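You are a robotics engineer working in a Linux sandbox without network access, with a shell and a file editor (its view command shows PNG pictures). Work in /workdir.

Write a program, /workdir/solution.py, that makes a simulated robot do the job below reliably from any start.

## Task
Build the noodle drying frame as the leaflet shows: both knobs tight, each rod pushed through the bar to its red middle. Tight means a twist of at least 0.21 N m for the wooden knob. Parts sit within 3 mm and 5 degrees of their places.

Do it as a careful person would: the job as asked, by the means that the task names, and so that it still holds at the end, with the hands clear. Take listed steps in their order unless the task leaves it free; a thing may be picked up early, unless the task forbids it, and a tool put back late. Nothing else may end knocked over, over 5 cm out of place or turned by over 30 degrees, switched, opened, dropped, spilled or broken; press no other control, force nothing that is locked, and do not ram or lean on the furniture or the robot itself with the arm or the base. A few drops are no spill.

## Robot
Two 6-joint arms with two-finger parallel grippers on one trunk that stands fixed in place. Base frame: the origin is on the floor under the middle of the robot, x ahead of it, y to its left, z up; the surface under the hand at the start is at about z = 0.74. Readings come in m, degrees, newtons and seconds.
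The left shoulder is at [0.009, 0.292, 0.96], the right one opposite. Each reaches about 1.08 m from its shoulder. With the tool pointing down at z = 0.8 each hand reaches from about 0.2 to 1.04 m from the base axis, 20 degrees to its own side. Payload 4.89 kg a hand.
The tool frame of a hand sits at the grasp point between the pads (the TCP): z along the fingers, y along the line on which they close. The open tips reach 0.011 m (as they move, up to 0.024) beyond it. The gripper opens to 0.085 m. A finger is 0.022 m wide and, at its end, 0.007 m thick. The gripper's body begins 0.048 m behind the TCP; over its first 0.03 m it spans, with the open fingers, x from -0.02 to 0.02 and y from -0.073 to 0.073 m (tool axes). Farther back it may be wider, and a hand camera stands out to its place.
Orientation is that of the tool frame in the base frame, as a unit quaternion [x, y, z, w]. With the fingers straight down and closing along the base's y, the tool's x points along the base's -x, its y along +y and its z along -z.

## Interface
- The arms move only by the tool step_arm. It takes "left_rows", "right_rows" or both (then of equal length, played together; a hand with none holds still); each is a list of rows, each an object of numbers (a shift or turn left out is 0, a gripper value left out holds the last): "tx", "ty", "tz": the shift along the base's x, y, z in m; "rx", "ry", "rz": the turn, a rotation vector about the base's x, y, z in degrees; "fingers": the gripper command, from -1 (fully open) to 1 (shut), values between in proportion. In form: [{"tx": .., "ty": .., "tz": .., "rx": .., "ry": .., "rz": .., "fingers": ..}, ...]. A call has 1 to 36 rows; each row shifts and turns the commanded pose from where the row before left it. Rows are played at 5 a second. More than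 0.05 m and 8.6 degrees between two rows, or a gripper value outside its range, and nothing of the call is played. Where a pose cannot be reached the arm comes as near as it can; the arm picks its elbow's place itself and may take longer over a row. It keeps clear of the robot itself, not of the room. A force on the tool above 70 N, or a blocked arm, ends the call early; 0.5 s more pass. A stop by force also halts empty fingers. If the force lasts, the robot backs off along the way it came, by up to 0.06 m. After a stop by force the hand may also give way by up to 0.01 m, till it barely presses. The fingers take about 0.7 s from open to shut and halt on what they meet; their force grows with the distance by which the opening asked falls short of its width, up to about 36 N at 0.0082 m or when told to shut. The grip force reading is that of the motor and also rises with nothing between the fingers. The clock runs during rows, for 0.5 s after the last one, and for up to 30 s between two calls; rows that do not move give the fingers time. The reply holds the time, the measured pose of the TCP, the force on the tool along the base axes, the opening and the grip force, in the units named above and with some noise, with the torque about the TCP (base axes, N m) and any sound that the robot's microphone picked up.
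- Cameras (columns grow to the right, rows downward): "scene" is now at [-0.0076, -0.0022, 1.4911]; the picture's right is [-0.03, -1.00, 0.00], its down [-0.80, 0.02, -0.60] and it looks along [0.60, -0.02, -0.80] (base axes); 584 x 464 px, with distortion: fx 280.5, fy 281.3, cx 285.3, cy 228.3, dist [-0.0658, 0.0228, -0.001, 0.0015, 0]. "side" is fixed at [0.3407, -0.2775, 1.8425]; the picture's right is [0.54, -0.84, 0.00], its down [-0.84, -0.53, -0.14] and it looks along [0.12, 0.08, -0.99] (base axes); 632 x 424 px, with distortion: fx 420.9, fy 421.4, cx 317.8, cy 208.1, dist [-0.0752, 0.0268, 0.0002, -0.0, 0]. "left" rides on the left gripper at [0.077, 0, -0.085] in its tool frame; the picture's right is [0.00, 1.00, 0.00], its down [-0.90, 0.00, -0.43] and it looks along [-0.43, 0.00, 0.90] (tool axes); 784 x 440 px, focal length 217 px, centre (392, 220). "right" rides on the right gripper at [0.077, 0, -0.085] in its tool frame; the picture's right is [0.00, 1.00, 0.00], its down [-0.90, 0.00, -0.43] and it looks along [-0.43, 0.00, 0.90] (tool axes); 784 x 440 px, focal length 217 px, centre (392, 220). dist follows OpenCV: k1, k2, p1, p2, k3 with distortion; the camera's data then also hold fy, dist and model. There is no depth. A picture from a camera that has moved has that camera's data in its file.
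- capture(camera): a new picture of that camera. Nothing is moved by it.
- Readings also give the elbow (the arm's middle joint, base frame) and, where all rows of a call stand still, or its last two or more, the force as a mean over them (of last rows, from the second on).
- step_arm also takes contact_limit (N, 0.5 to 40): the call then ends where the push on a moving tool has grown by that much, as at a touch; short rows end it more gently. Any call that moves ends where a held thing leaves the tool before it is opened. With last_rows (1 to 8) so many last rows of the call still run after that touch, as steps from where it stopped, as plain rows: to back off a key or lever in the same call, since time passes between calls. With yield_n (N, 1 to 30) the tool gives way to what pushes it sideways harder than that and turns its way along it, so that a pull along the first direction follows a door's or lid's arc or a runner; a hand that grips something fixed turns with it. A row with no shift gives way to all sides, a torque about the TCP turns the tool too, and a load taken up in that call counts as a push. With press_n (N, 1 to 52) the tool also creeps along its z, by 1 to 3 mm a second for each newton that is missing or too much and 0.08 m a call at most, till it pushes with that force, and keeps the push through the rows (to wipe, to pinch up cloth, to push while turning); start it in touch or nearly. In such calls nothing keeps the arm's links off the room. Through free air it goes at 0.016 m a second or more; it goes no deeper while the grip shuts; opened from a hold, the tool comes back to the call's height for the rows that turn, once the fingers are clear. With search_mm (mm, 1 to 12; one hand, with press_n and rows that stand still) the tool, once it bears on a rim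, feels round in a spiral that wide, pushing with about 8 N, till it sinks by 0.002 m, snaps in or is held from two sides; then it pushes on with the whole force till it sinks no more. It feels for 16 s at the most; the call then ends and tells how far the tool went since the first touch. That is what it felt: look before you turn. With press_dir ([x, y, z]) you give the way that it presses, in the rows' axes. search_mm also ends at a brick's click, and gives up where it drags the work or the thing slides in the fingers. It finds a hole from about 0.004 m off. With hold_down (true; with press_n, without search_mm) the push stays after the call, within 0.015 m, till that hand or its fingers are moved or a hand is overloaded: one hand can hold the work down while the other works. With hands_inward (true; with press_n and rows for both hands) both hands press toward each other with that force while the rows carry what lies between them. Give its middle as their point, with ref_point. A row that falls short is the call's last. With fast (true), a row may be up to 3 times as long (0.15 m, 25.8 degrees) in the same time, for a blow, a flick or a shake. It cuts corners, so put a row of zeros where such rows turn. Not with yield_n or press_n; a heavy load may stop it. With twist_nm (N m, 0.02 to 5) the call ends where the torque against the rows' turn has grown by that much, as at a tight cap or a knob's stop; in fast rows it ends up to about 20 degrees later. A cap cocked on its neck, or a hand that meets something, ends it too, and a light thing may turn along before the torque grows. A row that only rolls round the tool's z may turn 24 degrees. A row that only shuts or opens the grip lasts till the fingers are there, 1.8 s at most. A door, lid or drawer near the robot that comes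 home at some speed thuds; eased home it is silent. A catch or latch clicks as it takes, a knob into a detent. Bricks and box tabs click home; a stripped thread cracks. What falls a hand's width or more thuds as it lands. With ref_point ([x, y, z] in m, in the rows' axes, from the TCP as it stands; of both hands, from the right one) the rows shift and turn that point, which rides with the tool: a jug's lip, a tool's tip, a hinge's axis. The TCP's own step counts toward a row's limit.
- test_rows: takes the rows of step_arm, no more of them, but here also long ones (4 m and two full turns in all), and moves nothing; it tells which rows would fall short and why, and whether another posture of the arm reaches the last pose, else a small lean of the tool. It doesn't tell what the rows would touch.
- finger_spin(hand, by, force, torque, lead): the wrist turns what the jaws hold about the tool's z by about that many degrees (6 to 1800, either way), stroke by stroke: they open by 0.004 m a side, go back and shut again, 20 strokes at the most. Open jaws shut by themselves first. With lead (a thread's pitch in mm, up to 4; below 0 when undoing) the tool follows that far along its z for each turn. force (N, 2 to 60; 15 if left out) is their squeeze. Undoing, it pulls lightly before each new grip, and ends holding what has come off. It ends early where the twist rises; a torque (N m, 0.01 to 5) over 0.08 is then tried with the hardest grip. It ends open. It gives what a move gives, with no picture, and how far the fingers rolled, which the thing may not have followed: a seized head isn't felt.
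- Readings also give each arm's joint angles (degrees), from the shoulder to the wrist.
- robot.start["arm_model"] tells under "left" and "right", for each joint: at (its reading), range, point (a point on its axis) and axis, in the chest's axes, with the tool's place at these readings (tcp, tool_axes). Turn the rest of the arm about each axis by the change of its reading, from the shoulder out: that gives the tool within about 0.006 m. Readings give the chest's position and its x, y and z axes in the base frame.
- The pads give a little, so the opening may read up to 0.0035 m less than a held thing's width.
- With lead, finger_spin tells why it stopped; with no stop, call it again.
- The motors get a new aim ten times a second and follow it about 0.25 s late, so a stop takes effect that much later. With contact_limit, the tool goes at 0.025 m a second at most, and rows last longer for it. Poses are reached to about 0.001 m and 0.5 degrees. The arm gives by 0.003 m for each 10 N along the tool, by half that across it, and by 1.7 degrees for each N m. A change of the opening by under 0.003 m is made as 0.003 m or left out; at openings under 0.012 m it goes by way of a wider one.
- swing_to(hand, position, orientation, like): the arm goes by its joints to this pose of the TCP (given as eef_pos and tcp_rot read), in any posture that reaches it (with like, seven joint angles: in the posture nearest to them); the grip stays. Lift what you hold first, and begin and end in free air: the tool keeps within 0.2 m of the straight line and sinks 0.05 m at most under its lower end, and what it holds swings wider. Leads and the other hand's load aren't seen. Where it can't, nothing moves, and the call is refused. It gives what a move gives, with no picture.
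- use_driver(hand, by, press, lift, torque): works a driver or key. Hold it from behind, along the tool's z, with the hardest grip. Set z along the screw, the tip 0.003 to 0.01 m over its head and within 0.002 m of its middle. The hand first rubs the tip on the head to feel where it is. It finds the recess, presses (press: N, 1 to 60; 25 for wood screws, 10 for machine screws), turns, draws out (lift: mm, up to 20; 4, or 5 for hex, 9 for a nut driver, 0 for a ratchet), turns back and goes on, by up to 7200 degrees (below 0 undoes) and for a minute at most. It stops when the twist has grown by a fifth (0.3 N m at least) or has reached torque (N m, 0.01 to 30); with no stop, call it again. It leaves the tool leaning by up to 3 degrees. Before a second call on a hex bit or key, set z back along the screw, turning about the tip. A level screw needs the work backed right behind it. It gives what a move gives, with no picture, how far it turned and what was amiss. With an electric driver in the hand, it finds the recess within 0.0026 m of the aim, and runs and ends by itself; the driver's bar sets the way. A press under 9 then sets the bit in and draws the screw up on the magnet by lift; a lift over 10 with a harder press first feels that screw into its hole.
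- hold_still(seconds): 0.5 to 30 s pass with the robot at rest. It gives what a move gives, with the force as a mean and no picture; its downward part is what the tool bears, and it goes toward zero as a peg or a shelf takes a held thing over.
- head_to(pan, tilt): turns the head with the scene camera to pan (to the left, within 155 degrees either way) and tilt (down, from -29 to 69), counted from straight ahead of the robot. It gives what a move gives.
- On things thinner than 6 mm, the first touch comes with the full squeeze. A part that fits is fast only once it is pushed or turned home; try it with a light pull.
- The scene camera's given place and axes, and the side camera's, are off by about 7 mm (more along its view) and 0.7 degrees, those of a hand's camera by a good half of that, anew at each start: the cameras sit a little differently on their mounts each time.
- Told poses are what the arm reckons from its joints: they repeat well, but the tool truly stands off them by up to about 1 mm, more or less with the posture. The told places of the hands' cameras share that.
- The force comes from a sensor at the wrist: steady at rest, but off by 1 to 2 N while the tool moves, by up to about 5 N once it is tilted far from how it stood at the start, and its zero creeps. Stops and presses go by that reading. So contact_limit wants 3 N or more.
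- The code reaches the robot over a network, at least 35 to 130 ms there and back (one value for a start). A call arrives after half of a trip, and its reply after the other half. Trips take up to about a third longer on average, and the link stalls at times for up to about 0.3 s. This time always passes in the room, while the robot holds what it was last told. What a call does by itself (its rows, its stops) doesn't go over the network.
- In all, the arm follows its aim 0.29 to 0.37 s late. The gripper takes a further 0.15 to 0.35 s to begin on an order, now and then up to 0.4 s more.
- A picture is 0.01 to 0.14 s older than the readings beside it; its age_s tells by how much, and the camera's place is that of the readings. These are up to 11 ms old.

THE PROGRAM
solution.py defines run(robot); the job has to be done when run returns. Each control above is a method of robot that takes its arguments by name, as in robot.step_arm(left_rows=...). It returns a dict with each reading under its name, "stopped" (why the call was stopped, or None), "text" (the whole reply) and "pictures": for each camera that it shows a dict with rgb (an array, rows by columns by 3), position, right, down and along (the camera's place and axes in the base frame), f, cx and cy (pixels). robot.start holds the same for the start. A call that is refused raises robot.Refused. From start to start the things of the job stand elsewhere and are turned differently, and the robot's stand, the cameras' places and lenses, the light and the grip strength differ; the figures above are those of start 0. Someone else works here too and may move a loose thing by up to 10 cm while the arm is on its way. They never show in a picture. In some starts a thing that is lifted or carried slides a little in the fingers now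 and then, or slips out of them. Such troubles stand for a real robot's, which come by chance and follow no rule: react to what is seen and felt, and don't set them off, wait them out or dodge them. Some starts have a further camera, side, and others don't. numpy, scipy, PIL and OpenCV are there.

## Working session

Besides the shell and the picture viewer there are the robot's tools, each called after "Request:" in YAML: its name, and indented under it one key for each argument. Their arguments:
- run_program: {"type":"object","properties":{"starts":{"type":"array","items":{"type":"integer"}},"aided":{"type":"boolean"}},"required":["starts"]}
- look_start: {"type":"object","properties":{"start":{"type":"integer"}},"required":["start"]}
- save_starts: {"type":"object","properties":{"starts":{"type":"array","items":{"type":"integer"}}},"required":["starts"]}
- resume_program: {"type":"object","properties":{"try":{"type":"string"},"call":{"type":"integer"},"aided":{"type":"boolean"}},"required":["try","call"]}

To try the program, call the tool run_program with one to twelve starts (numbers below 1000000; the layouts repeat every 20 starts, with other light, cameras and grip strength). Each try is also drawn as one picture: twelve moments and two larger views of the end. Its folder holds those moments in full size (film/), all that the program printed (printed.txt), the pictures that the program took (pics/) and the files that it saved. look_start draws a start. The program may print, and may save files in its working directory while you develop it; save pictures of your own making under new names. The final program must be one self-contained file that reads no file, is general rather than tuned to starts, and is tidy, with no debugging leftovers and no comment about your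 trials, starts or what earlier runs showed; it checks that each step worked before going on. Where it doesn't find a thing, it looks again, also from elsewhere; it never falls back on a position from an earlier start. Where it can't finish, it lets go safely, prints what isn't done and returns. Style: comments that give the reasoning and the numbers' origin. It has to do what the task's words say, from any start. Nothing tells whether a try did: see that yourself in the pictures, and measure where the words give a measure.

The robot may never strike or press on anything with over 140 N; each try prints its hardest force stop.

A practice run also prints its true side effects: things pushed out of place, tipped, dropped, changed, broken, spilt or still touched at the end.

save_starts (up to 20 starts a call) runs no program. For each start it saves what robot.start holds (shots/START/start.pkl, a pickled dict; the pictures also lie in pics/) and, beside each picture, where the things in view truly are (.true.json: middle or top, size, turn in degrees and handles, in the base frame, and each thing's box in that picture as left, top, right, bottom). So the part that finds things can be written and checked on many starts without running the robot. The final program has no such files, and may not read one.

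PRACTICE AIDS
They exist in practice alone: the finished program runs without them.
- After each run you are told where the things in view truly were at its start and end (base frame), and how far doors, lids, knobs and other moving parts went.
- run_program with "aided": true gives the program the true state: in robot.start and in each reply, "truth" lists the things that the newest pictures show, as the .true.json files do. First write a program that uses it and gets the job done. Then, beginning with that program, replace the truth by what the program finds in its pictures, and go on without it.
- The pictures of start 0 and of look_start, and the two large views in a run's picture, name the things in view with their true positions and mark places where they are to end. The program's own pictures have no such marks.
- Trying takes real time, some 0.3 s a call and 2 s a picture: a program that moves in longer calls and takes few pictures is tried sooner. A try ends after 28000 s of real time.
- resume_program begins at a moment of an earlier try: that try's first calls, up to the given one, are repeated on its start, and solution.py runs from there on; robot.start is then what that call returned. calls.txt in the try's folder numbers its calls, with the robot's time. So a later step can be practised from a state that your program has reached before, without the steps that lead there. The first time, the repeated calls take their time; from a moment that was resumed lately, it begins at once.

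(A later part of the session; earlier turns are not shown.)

```bash
cd /workdir && cat tmp/dev_job.py mock.py dev.py build.py sub.py pr.sh tmp/null.py; diff tmp/src_009/e_scene.py src/e_scene.py
```

```text
# ---- development wrapper: records calls, compares with the truth, makes checkpoints
import pickle, time, os, json, copy, traceback
np.set_printoptions(precision=4, suppress=True, linewidth=170)
NAMES={'frame post':'post','holed bar':'bar','drying rod':'rod','wooden knob':'knob','frame base':'base','noodle frame board':'board','noodle drying frame leaflet':'leaflet'}
class Recorder:
    def __init__(s,robot,n=0):
        s.robot=robot; s.start=robot.start; s.Refused=robot.Refused; s.n=n; s.t=robot.start['t']; s.truth=robot.start.get('truth')
        s.f=open('log.pkl','wb'); pickle.dump(('start',{},robot.start),s.f)
    def __getattr__(s,name):
        def f(**k):
            s.n+=1
            r=getattr(s.robot,name)(**k); s.t=r.get('t',s.t); s.truth=r.get('truth',s.truth)
            r2=dict(r); r2['n']=s.n
            if r.get('pictures'): r2['pictures']={c:dict(p,rgb=cv2.imencode('.png',np.ascontiguousarray(p['rgb']))[1]) for c,p in r['pictures'].items()}
            pickle.dump((name,k,r2),s.f); s.f.flush()
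            if r.get('stopped') or name=='finger_spin': print(f'      #{s.n} {name} stopped: {r.get("stopped")}', {a:r[a] for a in r if a not in s.start and 'joints allow' not in a})
            return r
        return f
def dump_state(j):
    th=[dict(pose=t.pose,last=t.last,anchor=t.anchor,site=None if t.site is None else j.sites.index(t.site),hand=t.hand,gripped=t.gripped,in_hand=t.in_hand) for t in j.things]
    return dict(things=th,mounts={c:m.pose for c,m in j.mounts.items()},table_z=j.table_z,checked=[s.checked for s in j.sites],steadying=j.steadying,state={k:v for k,v in j.state.items() if k not in('pictures',)},n=j.robot.n)
def load_state(j,d):
    for t,x in zip(j.things,d['things']):
        for k,v in x.items(): setattr(t,k,v)
        t.site=None if x['site'] is None else j.sites[x['site']]
    for c,T in d['mounts'].items(): j.mounts[c].pose=T
    j.table_z=d['table_z']; j.steadying=d['steadying']; j.state.update(d['state'])
    for s,c in zip(j.sites,d['checked']): s.checked=c
    j.furnish()
def true_err(j,t):
    c=[x for x in (j.robot.truth or []) if NAMES[x['name']]==t.kind]
    if not c or t.pose is None: return ''
    x=min(c,key=lambda x:norm(np.array(x['centre'])-t.pose[:3,3]))
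    return f"err {((t.pose[:3,3]-x['centre'])*1e3).round(1)} tilt {x['tilt']}/{angle(t.pose[:3,2],Z):.1f}"
class Dev(Job):
    resumed=None; site=None
    def survey(s):
        if s.resumed: load_state(s,s.resumed); return
        super().survey(); print('table',s.table_z)
        for t in s.things: print('  ',t.kind,'%.2f %d'%(t.match,t.shown),true_err(s,t))
    def work_on(s,site):
        s.site=site; pickle.dump(dump_state(s),open(f'cp_{s.robot.n}.pkl','wb'))
        print(f'#{s.robot.n} t={s.robot.t:.0f} cpu={time.process_time():.0f} === {site}',flush=True); return super().work_on(site)
    def pick(s,part,plan):
        t=part.pose@plan.hold; u=plan.target@plan.hold
        print(f'  #{s.robot.n} pick {part.kind} {plan.hand} w{plan.width*1e3:.0f}+{(plan.opening-plan.width)*1e3:.0f} hold {(plan.hold[:3,3]*1e3).round()} pick z{t[:3,2].round(2)} place z{u[:3,2].round(2)} at {plan.target[:3,3].round(3)}')
        return super().pick(part,plan)
    def look(s,hands,*focus):
        pickle.dump((dump_state(s),hands,[s.things.index(t) for t in focus]),open(f'look_{s.robot.n}.pkl','wb'))
        n=s.robot.n; before=[t.pose for t in focus]; g=super().look(hands,*focus)
        for t,b in zip(focus,before):
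            m=''
            if t.pose is not None:
                site=t.site or (s.site if t.hand and s.site.kind==t.kind else None)
                if site: m='misfit %.1f %.1f %.1f'%tuple(np.array(site.misfit(t.pose))*[1e3,1e3,1])
                m+=f' moved {(change(b,t.pose)*[1e3,1e3,1e3,1,1,1]).round(1)}'
            print(f'    #{n} look {"".join(h[0] for h in hands)} {t.kind}{"(held)" if t.hand else ""} m{t.match:.2f} n{t.shown} {true_err(s,t)} {m}')
        if g: print('    gone',[(t.kind,round(t.match,2),t.shown) for t in g])
        return g
    def seek(s,t,views,*a):
        ok=super().seek(t,views,*a)
        if s.site: print(f'    #{s.robot.n} seek {t.kind} {ok} m{t.match:.2f} n{t.shown} {true_err(s,t)}')
        return ok
    def force(s,hand):
        f=super().force(hand); print('      force',f.round(2),np.round(s.state[OTHER[hand]+'_contact_force'],1)); return f
def make_job(robot):
    if robot.start['t']>0:
        cfg=json.load(open('/workdir/tmp/resume.json')); folder='/workdir/runs/'+cfg['try']
        first=pickle.load(open(folder+'/first.pkl','rb')); cp=pickle.load(open(f"{folder}/cp_{cfg['call']}.pkl",'rb'))
        r=Recorder(robot,cp['n']); r.start=dict(first,**robot.start); j=Dev(r); j.resumed=cp
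    else:
        first={k:v for k,v in robot.start.items() if k!='pictures'}; j=Dev(Recorder(robot))
    pickle.dump(first,open('first.pkl','wb')); return j
_run=run
def run(robot):
    global Job
    j=make_job(robot); Job=lambda robot:j; t0=time.time()
    _run(robot); print('end',j.robot.n,j.robot.t,time.process_time())
# kinematic mock with perfect vision, for the planner
exec(open('/workdir/dev.py').read())
class Fake:
    Refused=RuntimeError
    def __init__(s,st): s.start=st; s.st={k:v for k,v in st.items() if k!='pictures'}; s.t=0; s.n=0; s.A={h:Arm(st,h) for h in HANDS}; s.job=None; s.trace=[]
    def step_arm(s,left_rows=None,right_rows=None,**k):
        h='left' if left_rows else 'right'; rows=left_rows or right_rows; assert len(rows)<=36; T=tcp(s.st,h); s.n+=1
        q0=s.A[h].solve(T)[0]
        for r in rows:
            d=np.array([r.get(a,0.) for a in('tx','ty','tz','rx','ry','rz')]); assert norm(d[:3])<=.05 and norm(d[3:])<=8.6
            T=changed(T,d); q,sp=s.A[h].solve(T); s.t+=max(.2,norm(d[:3])/.025*('contact_limit' in k))
            if sp<0 or abs(q-q0).max()>30: print('   !! joint',h,q.round(),sp,q0.round())
            q0=q
            if 'fingers' in r:
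                w=(1-r['fingers'])/2*JAW; s.t+=1
                if r['fingers']==1: w=s.job.expect
                elif abs(w-.022)<1e-6 and s.job.steadying: w=.03
                s.st[h+'_gripper_width']=w
        s.t+=.6; s.st[h+'_eef_pos']=T[:3,3].tolist(); s.st[h+'_tcp_rot']=Rotation.from_matrix(T[:3,:3]).as_quat().tolist()
        s.trace.append((h,T)); return dict(s.st,stopped=None,text='')
    def hold_still(s,seconds): s.t+=seconds; s.n+=1; return dict(s.st,stopped=None,text='')
    def finger_spin(s,hand,**k): s.t+=170; s.n+=3; return dict(s.st,stopped='the twist',text='')
class Mock(Job):
    def find_base(s):
        T=true_things(s.T); s.truth=T; s.base.pose=[t for t in T if t.kind=='base'][0].pose
    def picture(s,c): s.pics+=1
    def calibrate(s,*a):
        T=list(s.truth)
        for t in s.things:
            u=next((u for u in T if u.kind==t.kind),None)
            if u: t.pose=u.pose; T.remove(u)
        s.furnish()
    def seek(s,t,*a): return True
    def look(s,hands,*focus):
        s.pics+=len(hands)
        for t in focus:
            t.match=1
            if t.hand and s.pushing: 
                site=s.pushing; sh=site.misfit(t.pose)[0]; rest=THREAD*(site.kind=='knob')
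                if sh<rest: s.glide(t.hand,s.tool_for(t,site,rest))
            if not t.hand and not t.site: t.pose=s.ground(t).settle(t.shape,t.pose[None])[0] if t.pose[2,3]<.762 and t in s.put else t.pose
        return []
    def push_down(s,p,site): s.pushing=site; super().push_down(p,site); s.pushing=None
    def put_down(s,p): s.put.append(p); super().put_down(p); s.note('down %s %s tilt %.0f'%(p.kind,p.pose[:3,3].round(3),angle(p.pose[:3,2],Z)))
    def pick(s,part,plan):
        s.expect=plan.width; t=part.pose@plan.hold; u=plan.target@plan.hold
        s.note(f'{part.kind} {plan.hand} w{plan.width*1e3:.0f}+{(plan.opening-plan.width)*1e3:.0f} hold {(plan.hold[:3,3]*1e3).round()} pick z{t[:3,2].round(2)} x{t[:3,0].round(1)} place z{u[:3,2].round(2)} x{u[:3,0].round(1)} q{s.arms[plan.hand].solve(u)[0].round()}')
        return super().pick(part,plan)
    def watch(s,hand,target,wishes,**k):
        ok=super().watch(hand,target,wishes,**k); e=(s.tcp(hand)@CAMERA)[:3,3]-target; d=norm(e-np.atleast_2d(wishes)).min()
        if not ok or d>.1 or ('also' in k and s.verbose): print('   watch',hand,ok,e.round(2),'off %.2f'%d)
        return ok
    def note(s,t):
        if s.verbose: print('  ',t)
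def mock(k,verbose=False):
    f=Fake(load(k)); j=Mock(f); f.job=j; j.T=truth(k); j.pics=0; j.pushing=None; j.put=[]; j.verbose=verbose; t0=time.time()
    try: j.build()
    except Trouble as e: print('giving up',e)
    j.leave(); print(k,'done',sum(s.done for s in j.sites),'sim %.0f calls %d pics %d cpu %.0f'%(f.t,f.n,j.pics,time.time()-t0),flush=True); return j
if __name__=='__main__':
    for k in sys.argv[1:]: mock(int(k),len(sys.argv)<4)
import sys,time; sys.path.insert(0,'/workdir')
import glob
for f in sorted(glob.glob('/workdir/src/*.py')): exec(compile(open(f).read(),f,'exec'))
from tools import *
np.set_printoptions(precision=4,suppress=True,linewidth=170)
NAMES={'frame post':'post','holed bar':'bar','drying rod':'rod','wooden knob':'knob','frame base':'base','noodle frame board':'board','noodle drying frame leaflet':'leaflet'}
def tcp(d,h): return pose(d[h+'_eef_pos'],Rotation.from_quat(d[h+'_tcp_rot']).as_matrix())
def mkview(p,d,A,mounts):
    cam=min(HANDS,key=lambda h:norm(p['position']-np.array(d[h+'_eef_pos'])))
    if 'dist' in p: cam='scene'
    return View(p,cam,mounts[cam],[s for h in HANDS for s in A[h].solids(tcp(d,h),d[h+'_gripper_width'])])
def draw(view,things,k=2,crop=None,robot=False,dots=True):
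    im=np.clip(view.rgb,0,255).astype(np.uint8)
    if robot:
        m=view.silhouette(view.robot); im[cv2.morphologyEx(m,cv2.MORPH_GRADIENT,np.ones((2,2),np.uint8))>0]=(0,255,255)
    im=cv2.resize(im,None,fx=k,fy=k,interpolation=cv2.INTER_CUBIC)
    S=solids_of(things)
    for t in things:
        if t.pose is None: continue
        i,px,n,o=view.predict(t,S)
        if not len(i): continue
        off,cl=view.match(px,n,1.5); ok=cl*(abs(off-view.halo*o)<.9)>.5
        for u,g in zip((px+.5)*k-.5,ok): cv2.circle(im,tuple(np.rint(u*16).astype(int)),8 if k<4 else 16,(0,255,0) if g else (255,0,255),-1,cv2.LINE_8,4)
    if crop is not None:
        c,w,h=crop
        if len(c)==3: c=view.pixels(carry(inv(view.eye),np.array([c])))[0]
        im=cv2.getRectSubPix(im,(w,h),tuple(map(float,np.rint((np.array(c)+.5)*k))))
    return im
def err(t,T):
    c=[x for x in T if NAMES[x['name']]==t.kind]
    if not c or t.pose is None: return None
    x=min(c,key=lambda x:norm(np.array(x['centre'])-t.pose[:3,3]))
    return (t.pose[:3,3]-x['centre'])*1e3, x['tilt'], angle(t.pose[:3,2],Z)
def true_things(T):
    out=[]
    for x in T:
        k=NAMES[x['name']]; c=np.array(x['centre'])
        if k in('base','leaflet'): R=turn(Z,x['yaw']+90)
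        elif k=='board': R=pose(); c=c*[1,1,0]+[0,0,.747]
        elif k=='bar': R=turn(Z,x['yaw']+90)@turn(X,90)
        elif k=='knob': R=turn(Z,x['yaw'])@turn(X,x['tilt'])
        else: R=turn(Z,x['yaw']+90)@turn(Y,x['tilt'])
        out.append(Thing(k,pose(c)@R))
    return out

class Still:
    def __init__(s,start): s.start=start
    def capture(s,camera): return dict(s.start,pictures={camera:s.start['pictures'][camera]})
    def head_to(s,**k): return s.start
class Done(Exception): pass
def readlog(run):
    f=open(glob.glob(f'/workdir/runs/{run}*/log.pkl')[0],'rb'); out=[]
    while True:
        try: out.append(pickle.load(f))
        except EOFError: return out
def logviews(L,b):
    V=[]
    for name,k,r in L[1:]:
        b.state.update(r)
        if name=='capture':
            c=k['camera']; V.append(View(r['pictures'][c],c,b.mounts[c],[s for h in HANDS for s in b.body(h)]))
    return V
def fake_base(b,T):
    b.base.pose=[t for t in true_things(T) if t.kind=='base'][0].pose
def readlog(run):
    f=open(glob.glob(f'/workdir/runs/{run}*/log.pkl')[0],'rb'); out=[]
    while True:
        try: out.append(pickle.load(f))
        except EOFError: return out
def unpack(p):
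    return p if p['rgb'].ndim==3 else dict(p,rgb=cv2.imdecode(p['rgb'],1))
def moves(run,thr=0.003,kinds=None):
    L=readlog(run); last={}
    for name,k,r in L:
        by={}
        for x in r.get('truth',[]): by.setdefault(NAMES[x['name']],[]).append(x)
        for kind,xs in by.items():
            if kinds and kind not in kinds: continue
            for x in xs:
                old=last.get(kind,[])
                if not any(norm(np.array(o['centre'])-x['centre'])<thr and abs(o['tilt']-x['tilt'])<3 for o in old):
                    print(r.get('n',0),name,r.get('t'),kind,x['centre'],x['yaw'],x['tilt']); last.setdefault(kind,[]).append(x)
_w=open('/workdir/tmp/dev_job.py').read()
exec(_w[_w.index('def dump_state'):_w.index('def true_err')])
class Replay:
    """Serves the logged pictures from call n on."""
    Refused=RuntimeError
    def __init__(s,L,first): s.L={r.get('n',0):(name,k,r) for name,k,r in L}; s.start=first; s.n=0; s.truth=None
    def capture(s,camera):
        for n in range(s.n+1,s.n+4):
            name,k,r=s.L[n]
            if name=='capture' and k['camera']==camera: break
        else: raise KeyError
        s.n=n; s.truth=r.get('truth'); return dict(r,pictures={camera:unpack(r['pictures'][camera])})
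_logs={}
def at_look(run,n,cls=None):
    folder=glob.glob(f'/workdir/runs/{run}*')[0]
    if run not in _logs: _logs.clear(); _logs[run]=readlog(run)
    r=Replay(_logs[run],pickle.load(open(folder+'/first.pkl','rb'))); j=(cls or Job)(r)
    d,hands,focus=pickle.load(open(f'{folder}/look_{n}.pkl','rb')); load_state(j,d); r.n=n
    return j,hands,[j.things[k] for k in focus]
def looks(run): return sorted(int(f.split('_')[-1][:-4]) for f in glob.glob(f'/workdir/runs/{run}*/look_*.pkl'))
import sys,glob
s=''.join(open(f).read() for f in sorted(glob.glob('/workdir/src/*.py')))
for extra in sys.argv[1:]: s+='\n\n'+open(extra).read()
open('/workdir/solution.py','w').write(s); print(len(s.splitlines()),'lines')
def sub(f,a,b):
    f='/workdir/src/'+[x for x in __import__('os').listdir('/workdir/src') if x.startswith(f)][0]
    s=open(f).read(); assert s.count(a)==1,(f,a,s.count(a)); open(f,'w').write(s.replace(a,b))
#!/bin/bash
sed -e "s/ {'stops so far.*//" -e "s/; the commanded pose now lies.*//" -e "s/the force on the tool changed by as much as was asked/touch/" -e "s/np.float64//g;s/np.int64//g" /workdir/runs/$1*/printed.txt | cut -c1-${2:-220}
exec(open('/workdir/dev.py').read())
run=sys.argv[1]; top=int(sys.argv[2])
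for n in looks(run):
    if n>top: break
    j,hands,focus=at_look(run,n)
    if len(focus)!=1: continue
    p=focus[0]; V=[j.picture(h) for h in hands]; b=p.pose; g=j.compare(V,focus); d,rv,m=j.debug; e=err(p,j.robot.truth); er=err(rv,j.robot.truth); e0=err(Thing(p.kind,b),j.robot.truth)
    low=[(t.kind,round(float(t.match),2),int(t.shown),len(t.shape.points)) for t in j.known(j.leaflet) if t.shown>15 and t.match<.5]
    print(n,''.join(h[0] for h in hands),p.kind,'held' if p.hand else 'site' if p.site else 'lying','m%.2f n%d d%.1f'%(m,p.shown,d),'prior',e0[0].round(1),'%.1f'%(e0[2]),'now',e[0].round(1),'%d/%.1f'%e[1:],'rival',er[0].round(1),'%.1f'%er[2],low)
12a13
> CLEARLY = 10
150,151c151,152
<         """A frame, and how far along and about its axes a thing may be from its anchor."""
<         frame = pose(thing.pose[:3, 3])
---
>         """Anchor a thing where it should be. Returns a frame, and along and about its axes how
>         far the thing may have drifted from there, and how far it may have jumped."""
153,163c154,166
<             frame, spread = self.tcp(thing.hand), [0.005, 0.0004, 0.005, 0.4, 6, 0.4]
<             thing.anchor = frame @ thing.gripped
<         elif thing.site:        # any distance along its way in, and with the frame's play
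<             spread = {'rod': [0.008, 0.001, 0.001, 1, 1, 1], 'knob': [0.001, 0.001, 0.003, 1, 1, 1]
<                       }.get(thing.kind, [0.002, 0.001, 0.001, 0.7, 0.7, 1.5])
<             thing.anchor = thing.site.nearest(thing.pose)
<         elif thing is self.base:
<             spread = [0.001, 0.001, 0.0002, 0.02, 0.02, 0.2]
<         else:
<             spread = [0.004, 0.004, 0.001, 1, 1, 3]
<         return frame, np.array(spread)
---
>             tool = self.tcp(thing.hand)
>             slid = change(thing.gripped, thing.in_hand) * [1, 0, 1, 0, 1, 0]
>             thing.anchor = tool @ changed(thing.gripped, slid)
>             return tool, [1e-3, 4e-4, 1e-3, 0.4, 1, 0.4], [5e-3, 4e-4, 5e-3, 0.4, 6, 0.4]
>         thing.anchor, frame = thing.pose, pose(thing.pose[:3, 3])
>         if thing.site:          # with the frame's play; only posts and bar sink home by themselves
>             short = thing.site.misfit(thing.pose)[0] * (thing.kind in ROUND)
>             thing.anchor = thing.site.nearest(thing.pose, short)
>             drift = [2e-3, 1e-3, 1e-3, 0.7, 0.7, 1.5]
>             return frame, drift, [0.01 if thing.kind == 'rod' else 3e-3, 1e-3, 3e-3, 1, 1, 1.5]
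>         if thing is self.base:
>             return frame, [1e-3, 1e-3, 2e-4, 0.02, 0.02, 0.2], None
>         return frame, [2e-3, 2e-3, 1e-3, 0.7, 0.7, 2], [8e-3, 8e-3, 1e-3, 0.7, 0.7, 5]
165,166c168,169
<     def look(self, hands, *focus):
<         """Take pictures and bring the poses up to date; what is no longer there is lost.
---
>     def compare(self, views, focus):
>         """Bring the poses up to date with some views; returns the things that they do not show.
168,169c171,172
<         The things in focus are searched for round their poses. The others must lie within a
<         few pixels, and they tie the pictures to the table.
---
>         Things in focus may have jumped, but that is only believed if it fits clearly better.
>         The others must lie within a few pixels, and they tie the views to the table.
171c174,176
<         views = [self.picture(hand) for hand in hands]
---
>         def solids():
>             return solids_of(self.known())
> 
173,180c178,190
<         for thing in things:
<             if thing in focus or thing.site or thing is self.base:
<                 frame, spread = self.doubt(thing)
<                 beliefs[thing] = belief(spread[:3], spread[3:], frame[:3, :3])
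<                 if thing in focus:
<                     track(thing, views, self.known(thing), frame, spread)
<         fit(views, things, beliefs, lambda: solids_of(self.known()))
<         gone = [t for t in things if t.shown > len(t.shape.points) / 12 and t.match < 0.35]
---
>         doubts = {t: self.doubt(t) for t in things if t in focus or t.site or t is self.base}
>         for thing, (frame, drift, _) in doubts.items():
>             beliefs[thing] = belief(drift[:3], drift[3:], frame[:3, :3])
>         fit(views, things, beliefs, solids)
>         for thing in focus:
>             (frame, _, jump), rival = doubts[thing], copy.copy(thing)
>             others, wide = self.known(thing), belief(jump[:3], jump[3:], frame[:3, :3])
>             track(rival, views, others, frame, np.array(jump))
>             fit(views, [rival], {rival: wide}, lambda: solids_of(others + [rival]))
>             self.debug = rival.proof - thing.proof, rival, thing.match
>             if rival.proof > thing.proof + CLEARLY:
>                 thing.pose, beliefs[thing] = rival.pose, wide
>                 fit(views, things, beliefs, solids)
184,186c194
<             elif part in gone:
<                 part.lose()
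<         return gone
---
>         return [t for t in things if t.shown > len(t.shape.points) / 12 and t.match < 0.35]
```

View /workdir/start0/pics/000_scene.png

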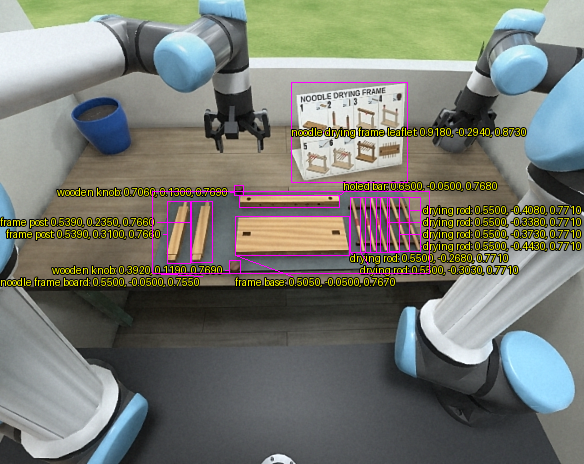

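```bash
cd /workdir && ls runs runs/009_start1 | head -120; ./pr.sh 009_start1 170 | head -150
```

```text
runs:
002_start0
003_start0
004_start0
005_start0
006_start7
007_start0
008_start12
008_start17
008_start19
008_start6
009_start1
009_start3

runs/009_start1:
calls.txt
cp_123.pkl
cp_158.pkl
cp_193.pkl
cp_22.pkl
cp_233.pkl
cp_265.pkl
cp_300.pkl
cp_332.pkl
cp_364.pkl
cp_49.pkl
cp_76.pkl
cp_89.pkl
cp_99.pkl
film
film.png
first.pkl
log.pkl
look_100.pkl
look_106.pkl
look_110.pkl
look_113.pkl
look_116.pkl
look_120.pkl
look_129.pkl
look_135.pkl
look_138.pkl
look_141.pkl
look_144.pkl
look_157.pkl
look_164.pkl
look_170.pkl
look_173.pkl
look_176.pkl
look_179.pkl
look_192.pkl
look_196.pkl
look_200.pkl
look_206.pkl
look_208.pkl
look_211.pkl
look_214.pkl
look_227.pkl
look_231.pkl
look_235.pkl
look_24.pkl
look_241.pkl
look_243.pkl
look_246.pkl
look_259.pkl
look_263.pkl
look_267.pkl
look_273.pkl
look_275.pkl
look_278.pkl
look_281.pkl
look_294.pkl
look_298.pkl
look_30.pkl
look_302.pkl
look_308.pkl
look_310.pkl
look_313.pkl
look_326.pkl
look_33.pkl
look_330.pkl
look_334.pkl
look_340.pkl
look_342.pkl
look_345.pkl
look_358.pkl
look_36.pkl
look_362.pkl
look_366.pkl
look_372.pkl
look_374.pkl
look_377.pkl
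look_380.pkl
look_383.pkl
look_39.pkl
look_400.pkl
look_403.pkl
look_407.pkl
look_415.pkl
look_42.pkl
look_46.pkl
look_51.pkl
look_57.pkl
look_60.pkl
look_63.pkl
look_66.pkl
look_69.pkl
look_73.pkl
look_78.pkl
look_84.pkl
look_91.pkl
look_96.pkl
pics
printed.txt
solution.py
table 0.7401154086983798
   base 0.94 2285 
   board 0.89 1142 
   leaflet 1.00 95 
   bar 0.93 1780 err [1.1 0.2 0.3] tilt 0/90.2
   post 0.87 979 err [1.1 0.4 1.2] tilt 90/89.9
   post 0.87 839 err [1.4 0.5 1.4] tilt 90/90.0
   rod 0.84 712 err [-0.   0.4  0.1] tilt 90/90.0
   rod 0.83 673 err [-0.1  0.3  0. ] tilt 90/89.9
   rod 0.86 603 err [-0.3  0.4 -0.1] tilt 90/89.9
   rod 0.85 612 err [-0.1  0.4 -0. ] tilt 90/90.0
   rod 0.94 620 err [-0.3  0.3 -0.6] tilt 90/89.9
   rod 0.85 617 err [-0.3  0.3 -0.2] tilt 90/89.8
   knob 0.94 571 err [0.6 0.6 0.9] tilt 0/0.1
   knob 0.88 492 err [1.1 0.4 1.4] tilt 0/0.5
#22 t=53 cpu=20 === post at -140 mm
  #22 pick post left w32+24 hold [-17.   0.  14.] pick z[-0.64  0.03 -0.77] place z[ 0.77 -0.   -0.64] at [ 0.505 -0.09   0.884]
    #24 look l post m0.96 n114 err [1.6 0.7 0.9] tilt 90/90.2  moved [ 0.6  0.4 -0.4  0.   0.3  0. ]
    #30 look l post(held) m0.88 n83 err [1.1 0.8 0.2] tilt 90/90.8 misfit -64.1 470.1 90.9 moved [-0.4 -0.1  0.1 -0.1  0.7  0.4]
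    #33 look lr post(held) m0.92 n176 err [0.8 0.5 0.3] tilt 1/1.0 misfit 49.1 3.1 1.1 moved [ 0.7  0.8 -0.7  0.2  1.  -0.1]
    #36 look lr post(held) m0.91 n176 err [0.7 0.1 0.2] tilt 0/0.4 misfit 25.0 0.9 0.3 moved [-0.  -0.2 -0.1  0.1  0.1 -0. ]
    #39 look lr post(held) m0.92 n176 err [0.7 0.1 0. ] tilt 0/0.2 misfit 24.9 0.8 0.3 moved [-0.1  0.1 -0.1 -0.1  0.   0. ]
      #42 step_arm stopped: stopped in row 9 (left hand): touch
    #42 look lr post(held) m0.99 n147 err [ 0.4 -0.   0.8] tilt 0/0.2 misfit 0.8 0.5 0.5 moved [ 0.1 -0.1  0.8 -0.   0.1  0. ]
    #46 look lr post m0.97 n203 err [ 0.9 -0.2  0.6] tilt 0/0.1 misfit 0.6 0.8 0.7 moved [ 0.5 -0.1 -0.1  0.2  0.2 -0.2]
#49 t=117 cpu=23 === post at +140 mm
  #49 pick post left w32+24 hold [-17.   0.  14.] pick z[-0.64  0.01 -0.77] place z[ 0.77  0.   -0.64] at [0.506 0.19  0.885]
    #51 look l post m0.96 n116 err [2.3 0.6 1.6] tilt 90/90.7  moved [ 1.   0.1  0.2 -0.   0.7 -0. ]
    #57 look l post(held) m0.92 n87 err [1.1 0.5 0.1] tilt 90/91.2 misfit -64.2 296.4 91.3 moved [-0.7 -0.  -1.7 -0.   0.2  0.2]
    #60 look lr post(held) m0.93 n170 err [ 1.2 -0.6  0.8] tilt 1/1.2 misfit 49.1 3.1 1.0 moved [ 1.  -0.4 -0.9  0.1 -0.8  0. ]
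    #63 look lr post(held) m0.93 n180 err [ 1.1 -0.6  0.9] tilt 0/0.1 misfit 25.2 1.3 0.3 moved [-0.2  0.1 -0.1 -0.1 -0.1 -0. ]
    #66 look lr post(held) m0.90 n181 err [ 1.3 -0.1  1. ] tilt 0/0.4 misfit 25.3 0.6 0.3 moved [-0.  -0.   0.9 -0.1  0.   0. ]
      #69 step_arm stopped: stopped in row 9 (left hand): touch
    #69 look lr post(held) m0.95 n154 err [ 1.1 -0.1  1.7] tilt 0/0.4 misfit 1.1 0.9 0.2 moved [0.1 0.1 0.3 0.1 0.1 0. ]
    #73 look lr post m0.96 n219 err [0.7 0.1 1. ] tilt 0/0.3 misfit 0.4 0.4 0.4 moved [ 0.5  0.1 -0.7 -0.   0.3 -0.4]
#76 t=168 cpu=29 === bar
  #76 pick bar right w30+24 hold [ 0. 16.  0.] pick z[ 0.03  0.   -1.  ] place z[ 0.  0. -1.] at [0.505 0.05  0.984]
    #78 look r bar m1.00 n146 err [ 0.4 -0.9  1.2] tilt 0/90.1  moved [-0.7 -1.1  0.9 -0.1  0.4 -0. ]
    #84 look r bar(held) m1.00 n70 err [-0.3 -0.8  0.3] tilt 0/90.3 misfit -161.3 145.0 0.9 moved [-0.5  0.1 -0.3  0.2  0.1 -0.1]
      #88 step_arm stopped: stopped in row 14 (left hand): the arm was blocked (forearm on something outside); the commanded pose is now the measured one {'the left forea
bar: the left arm did not get there: stopped in row 14 (left hand): the arm was blocked (forearm on something outside); the commanded pose is now the measured one
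#89 t=201 cpu=30 === bar
      #90 step_arm stopped: stopped in row 14 (left hand): the arm was blocked; the commanded pose is now the measured one {'the left forearm leant on something, up to 58
bar: the left arm did not get there: stopped in row 14 (left hand): the arm was blocked; the commanded pose is now the measured one
    #91 look r bar(held) m1.00 n70 err [ 0.3 -0.8  0.7] tilt 1/90.1 misfit -178.8 165.4 0.1 moved [-0.   0.1 -0.   0.1 -0.  -0.1]
      #94 step_arm stopped: stopped in row 6 (right hand): touch
    #96 look r bar m1.00 n146 err [-0.2 -1.   1.1] tilt 0/90.1  moved [ 0.  -0.7  0.1 -0.   0.  -0.1]
#99 t=225 cpu=31 === bar
  #99 pick bar left w30+24 hold [ 0. 16. -0.] pick z[ 0.  0. -1.] place z[ 0.  0. -1.] at [0.505 0.05  0.984]
    #100 look l bar m1.00 n150 err [0.6 1.4 1.7] tilt 0/90.1  moved [ 0.8  2.4  0.6  0.1  0.4 -0. ]
    #106 look l bar(held) m0.97 n74 err [0.8 0.9 1.6] tilt 0/90.0 misfit -160.3 167.5 0.7 moved [ 0.5 -0.9 -0.6 -0.1  0.2 -0.1]
    #110 look lr bar(held) m0.94 n200 err [ 0.1 -0.5  0.5] tilt 1/90.5 misfit 65.0 2.1 0.6 moved [-0.1 -1.2 -0.5  0.2 -0.1  0. ]
    #113 look lr bar(held) m0.90 n230 err [-0.  -0.8  0.6] tilt 0/90.0 misfit 41.0 0.9 0.2 moved [-0.2  0.3 -0.1  0.  -0.   0. ]
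      #116 step_arm stopped: stopped in row 13 (left hand): touch
    #116 look lr bar(held) m0.95 n385 err [ 0.4 -0.4  0.5] tilt 0/90.2 misfit -0.3 0.5 0.2 moved [-0.   0.3  0.   0.  -0.2  0.1]
    #120 look lr bar m0.92 n483 err [ 0.8 -0.4  0.5] tilt 0/90.2 misfit 0.2 1.1 0.3 moved [ 0.3  0.  -0.  -0.  -0.1 -0.1]
#123 t=267 cpu=34 === knob at -140 mm
    #128 seek knob True m0.91 n154 err [ 1.9 -0.2  0.9] tilt 0/0.4
  #128 pick knob left w31+13 hold [ 0. -0. 21.] pick z[ 0.   -0.01 -1.  ] place z[ 0.  0. -1.] at [ 0.505 -0.09   1.013]
    #129 look l knob m0.99 n65 err [ 1.1 -0.1  0.5] tilt 0/2.1  moved [-0.8  0.2 -0.4 -0.5 -1.8 -0.8]
    #135 look l knob(held) m0.65 n49 err [1.1 1.7 2.3] tilt 0/4.7 misfit -187.9 171.6 4.8 moved [ 1.6  1.7  2.4 -3.7  1.6 -0.1]
    #138 look lr knob(held) m0.86 n102 err [ 0.  -0.7  0.4] tilt 5/4.2 misfit 36.5 3.7 4.1 moved [-2.2 -0.3 -2.7  0.8 -4.1 -0. ]
    #141 look lr knob(held) m0.78 n111 err [0.3 0.3 0.3] tilt 3/0.4 misfit 14.5 0.8 0.5 moved [ 0.3 -0.   0.3 -0.1  0.6  0. ]
      #144 step_arm stopped: stopped in row 5 (left hand): touch
    #144 look lr knob(held) m0.78 n108 err [0.7 0.2 1.1] tilt 0/0.5 misfit 6.2 0.3 0.7 moved [ 0.1  0.  -0.  -0.1  0.4 -0. ]
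      #151 finger_spin stopped: None {'left_mean force': [-0.26, 0.04, 0.25], 'right_mean force': [-0.17, -0.91, -0.07], 'stops so far': 2, 'fingers rolled': 720.0, 'stro
      #153 finger_spin stopped: None {'left_mean force': [-0.14, -0.22, 0.04], 'right_mean force': [-0.02, -1.16, -0.04], 'stops so far': 2, 'fingers rolled': 720.0, 'str
      #155 finger_spin stopped: the twist at the wrist rose to the torque asked for {'left_mean force': [0.09, 0.25, 0.38], 'right_mean force': [0.07, -1.11, -0.18], 'sto
    #157 look l knob m0.94 n67 err [0.6 0.1 0.9] tilt 0/0.3 misfit 0.3 0.6 0.1 moved [ 0.   0.7 -0.   0.1 -0.1 -0. ]
#158 t=499 cpu=37 === knob at +140 mm
    #163 seek knob True m0.87 n154 err [1.7 0.1 0.7] tilt 0/0.2
  #163 pick knob left w31+24 hold [-1.  2. 21.] pick z[-0.02 -0.17 -0.99] place z[-0.15 -0.08 -0.99] at [0.505 0.19  1.014]
    #164 look l knob m0.94 n60 err [ 1.  -1.  -0.3] tilt 0/1.8  moved [-0.7 -1.1 -1.   0.4  1.6 -0. ]
    #170 look l knob(held) m0.85 n62 err [ 0.6 -0.6  0.6] tilt 0/2.0 misfit -189.9 88.8 2.1 moved [ 0.5  0.7  1.3 -1.6 -0.1  0. ]
    #173 look lr knob(held) m0.83 n103 err [1.2 0.2 0.5] tilt 2/0.9 misfit 39.3 1.1 0.7 moved [ 0.7  0.9  0.4  0.4 -0.9 -0. ]
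    #176 look lr knob(held) m0.83 n102 err [ 1.2 -0.   0.6] tilt 1/0.4 misfit 14.0 0.6 0.4 moved [-0.1 -0.   0.1 -0.2  0.4  0. ]
      #179 step_arm stopped: stopped in row 5 (left hand): touch
    #179 look lr knob(held) m0.85 n99 err [0.4 0.1 1.4] tilt 0/0.6 misfit 5.9 0.5 0.7 moved [ 0.1  0.   0.2 -0.2  0.5  0. ]
      #186 finger_spin stopped: None {'left_mean force': [-0.06, -0.21, 0.23], 'right_mean force': [-0.04, -0.53, -0.15], 'stops so far': 2, 'fingers rolled': 720.0, 'str
      #188 finger_spin stopped: None {'left_mean force': [0.09, 0.27, 0.53], 'right_mean force': [-0.16, -0.69, -0.24], 'stops so far': 2, 'fingers rolled': 720.0, 'strok
      #190 finger_spin stopped: the twist at the wrist rose to the torque asked for {'left_mean force': [0.24, -0.16, 0.71], 'right_mean force': [-0.02, -0.88, -0.11], 's
    #192 look l knob m0.94 n67 err [1.3 0.1 1.5] tilt 0/0.3 misfit 0.1 0.7 0.1 moved [ 0.8  0.3 -0.   0.  -0.1 -0. ]
#193 t=735 cpu=41 === rod at +100 mm
  #199 pick rod right w10+13 hold [-15.   0.  58.] pick z[ 0.5  -0.   -0.87] place z[ 0.5  -0.   -0.87] at [0.505 0.15  0.985]
    #200 look r rod m0.99 n104 err [-0.3  0.4  0.2] tilt 90/90.0  moved [-0.3 -0.   0.1  0.1 -0.   0.1]
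    #206 look r rod(held) m0.55 n92 err [ 1.2  0.4 18.1] tilt 90/101.6 misfit -46.2 356.4 11.5 moved [  1.7  -0.3  17.7  -0.1 -11.6  -0.3]
    #208 look lr rod(held) m0.94 n169 err [-0.3  0.2  0.2] tilt 78/78.2 misfit 162.9 39.6 12.1 moved [ -5.4   0.3 -17.1  -0.   11.6   0.2]
    #211 look lr rod(held) m0.90 n169 err [-0.2 -0.3  0.2] tilt 91/90.6 misfit 132.7 1.3 0.4 moved [ 0.4  0.  -0.3  0.  -0.  -0. ]
    #214 look lr rod(held) m0.97 n168 err [ 0.6 -0.2  0.7] tilt 90/90.1 misfit 132.9 0.9 0.2 moved [ 0.3 -0.1  0.4 -0.  -0.1 -0. ]
      force [-2.3  -1.8   0.2   0.22 -0.23  0.15] [-0.1  0.9 -0.3]
      force [-2.   -2.4   0.1   0.28 -0.21  0.18] [-0.3  1.2  0. ]
      force [-2.   -1.8   0.4   0.21 -0.15  0.13] [-0.2  0.8 -0.3]
      force [-2.2  -2.3   0.5   0.28 -0.21  0.2 ] [-0.4  0.9 -0.5]
      force [-1.8  -1.9  -0.1   0.23 -0.19  0.16] [-0.4  0.9 -0.3]
      force [-2.2  -1.7  -0.1   0.21 -0.24  0.15] [-0.5  0.8 -0.2]
    #227 look lr rod(held) m0.97 n97 err [ 0.5 -0.   0.5] tilt 90/90.2 misfit 0.1 0.4 0.1 moved [-0.3  0.1  0.  -0.   0.2  0.1]
    #231 look lr rod m0.93 n153 err [0.1 0.2 1.1] tilt 90/90.0 misfit 0.4 1.4 0.4 moved [-0.3  0.2 -0.5  0.   0.2 -0.1]
#233 t=803 cpu=46 === rod at +60 mm
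  #233 pick rod right w10+13 hold [-15.   0. -58.] pick z[ 0.5  -0.   -0.87] place z[ 0.51 -0.   -0.86] at [0.505 0.11  0.985]
    #235 look r rod m1.00 n104 err [-0.1  0.4 -0.1] tilt 90/89.8  moved [-0.   0.  -0.1 -0.1 -0.1  0.1]
    #241 look r rod(held) m0.80 n90 err [ 0.   0.3 -1. ] tilt 90/90.8 misfit -43.7 352.3 0.9 moved [-0.5 -0.2 -1.7 -0.3  0.9 -0. ]
    #243 look lr rod(held) m0.94 n175 err [-0.   0.2  0.3] tilt 91/89.0 misfit 157.5 3.8 0.8 moved [ 0.6 -0.2  1.7  0.  -0.7  0.1]
    #246 look lr rod(held) m0.96 n176 err [ 0.2 -0.5  0.2] tilt 90/90.0 misfit 133.2 0.6 0.2 moved [-0.2  0.2 -0.3  0.   0.2  0. ]
      force [-1.8  -2.3   0.9   0.29 -0.12  0.19] [ 0.2  0.9 -0.1]
      force [-2.3  -2.4   0.5   0.28 -0.17  0.19] [-0.1  1.1 -0.2]
      force [-1.5  -2.1   0.    0.22 -0.15  0.11] [ 0.   1.4 -0.2]
      force [-1.8  -2.5   0.4   0.28 -0.12  0.18] [-0.3  1.2  0. ]
      force [-2.1  -2.3   0.    0.25 -0.23  0.16] [-0.3  1.6  0.7]
      force [-2.6  -2.5   0.3   0.29 -0.27  0.19] [-0.4  1.4  0.3]
    #259 look lr rod(held) m0.99 n95 err [-0.  -0.2  0.6] tilt 89/90.4 misfit 0.5 1.6 0.7 moved [-0.3 -0.   0.   0.   0.6  0. ]
    #263 look lr rod m0.95 n155 err [-0.2  0.3  1.1] tilt 90/89.9 misfit 0.7 1.6 0.6 moved [-0.2  0.5 -0.5  0.  -0.5  0.1]
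#265 t=854 cpu=50 === rod at +20 mm
  #265 pick rod right w10+13 hold [-15.   0. -58.] pick z[ 0.5  -0.   -0.87] place z[ 0.51 -0.   -0.86] at [0.505 0.07  0.984]
    #267 look r rod m0.98 n104 err [-1.   0.5  0.4] tilt 90/90.3  moved [-0.9  0.2  0.4 -0.   0.3  0.1]
    #273 look r rod(held) m0.79 n90 err [-0.7  0.7 -3.7] tilt 90/91.8 misfit -44.6 349.4 2.0 moved [ 0.2  0.3 -3.8 -0.1  1.5 -0.4]
    #275 look lr rod(held) m0.96 n181 err [-0.1 -0.3  0.9] tilt 92/88.5 misfit 157.5 5.9 1.4 moved [ 0.6 -0.   3.8  0.  -1.8 -0.1]
    #278 look lr rod(held) m0.99 n181 err [ 0.2 -0.2  0.3] tilt 90/89.5 misfit 133.1 1.4 0.2 moved [-0.2 -0.1 -0.2 -0.   0.   0.1]
    #281 look lr rod(held) m0.96 n182 err [ 0.2 -0.3  0.2] tilt 90/89.6 misfit 133.1 0.5 0.2 moved [ 0.1 -0.1 -0.   0.   0.1 -0. ]
      force [-1.7  -2.1   0.4   0.26 -0.15  0.18] [-0.2  1.2 -0.4]
      force [-1.6  -2.3   0.3   0.28 -0.12  0.15] [-0.5  1.3  0. ]
      force [-2.1  -2.7   0.5   0.34 -0.16  0.23] [-0.4  1.4  0.1]
      force [-1.8  -2.2   0.6   0.27 -0.15  0.18] [-0.3  0.9 -0.2]
      force [-2.4  -2.7   0.5   0.28 -0.17  0.18] [ 0.1  1.1 -0.3]
      force [-2.5  -2.5  -0.3   0.28 -0.28  0.18] [-0.1  1.2 -0.4]
    #294 look lr rod(held) m0.98 n111 err [0.5 0.4 0.9] tilt 90/89.9 misfit -0.1 0.7 0.2 moved [ 0.1 -0.1  0.1 -0.   0.2  0. ]
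    #298 look lr rod m0.98 n157 err [0.4 0.3 0.9] tilt 90/89.9 misfit -0.0 1.4 0.4 moved [-0.1 -0.1 -0.9  0.  -0.   0. ]
#300 t=906 cpu=53 === rod at -20 mm
  #300 pick rod right w10+13 hold [-16.   0. -56.] pick z[ 0.34 -0.   -0.94] place z[ 0.35 -0.   -0.94] at [0.505 0.03  0.984]
    #302 look r rod m1.00 n104 err [-0.4  0.4 -0.2] tilt 90/90.1  moved [-0.1 -0.  -0.1 -0.   0.3  0.1]
    #308 look r rod(held) m0.88 n93 err [-0.8 -0.1  0.3] tilt 90/90.0 misfit -44.2 341.6 0.3 moved [-0.2  0.7  0.2  0.4 -0.2  0.2]
    #310 look lr rod(held) m0.94 n184 err [-0.2 -0.4 -0.1] tilt 90/89.7 misfit 157.3 1.6 0.2 moved [ 0.6  0.   0.3 -0.  -0.1 -0. ]
    #313 look lr rod(held) m0.94 n184 err [0.3 0.2 0.6] tilt 90/89.7 misfit 132.9 0.9 0.2 moved [-0.1 -0.1 -0.3  0.  -0.   0. ]
      force [-1.3  -2.6   0.4   0.33 -0.13  0.17] [0.2 1.5 0.2]
      force [-1.2  -1.7  -0.2   0.29 -0.08  0.2 ] [0.1 1.4 0.3]
      force [-1.4  -3.1   0.1   0.26 -0.19 -0.01] [ 0.3  1.2 -0.3]
      force [-1.4  -3.5  -0.2   0.32 -0.18  0.08] [ 0.8  1.2 -0.4]
      force [-0.9  -1.7  -0.5   0.3  -0.11  0.17] [0.  1.4 0.7]
      force [-1.4  -1.7  -0.8   0.22 -0.06  0.12] [ 0.4  1.1 -0.3]
    #326 look lr rod(held) m0.93 n130 err [0.2 0.3 0.8] tilt 90/89.6 misfit 0.2 0.8 0.3 moved [-0.1 -0.   0.3  0.   0.  -0. ]
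    #330 look lr rod m0.98 n159 err [0.1 0.2 0.8] tilt 90/90.0 misfit 0.1 1.8 0.6 moved [-0.1 -0.1 -1.   0.   0.4  0.2]
#332 t=958 cpu=56 === rod at -60 mm
  #332 pick rod right w10+13 hold [-16.   0. -56.] pick z[ 0.34 -0.   -0.94] place z[ 0.35 -0.   -0.94] at [ 0.505 -0.01   0.984]
    #334 look r rod m1.00 n104 err [-0.8  0.5 -0.1] tilt 90/90.3  moved [-0.5  0.1  0.  -0.9  0.5  0.2]
    #340 look r rod(held) m0.91 n93 err [-0.9  0.5 -0.8] tilt 90/90.0 misfit -45.1 337.2 0.1 moved [ 0.2 -0.2 -0.7  0.2 -0.3 -0.1]
    #342 look lr rod(held) m0.96 n186 err [0.6 0.3 0.6] tilt 90/89.7 misfit 157.4 1.3 0.1 moved [ 0.8 -0.   0.9 -0.  -0.2 -0. ]
    #345 look lr rod(held) m0.99 n185 err [0.1 0.4 0.1] tilt 90/89.8 misfit 133.0 0.6 0.1 moved [-0.2 -0.1  0.1 -0.   0.1  0. ]
      force [-0.7  -2.5   0.1   0.33 -0.06  0.15] [ 0.6  1.2 -0.3]
      force [-1.6  -2.2   0.1   0.29 -0.18  0.13] [ 0.6  1.2 -0.3]
      force [-1.   -2.2   1.    0.21 -0.06  0.03] [ 0.7  0.9 -0.4]
      force [-1.6  -3.   -0.1   0.29 -0.18  0.06] [ 0.3  1.6 -0.6]
```

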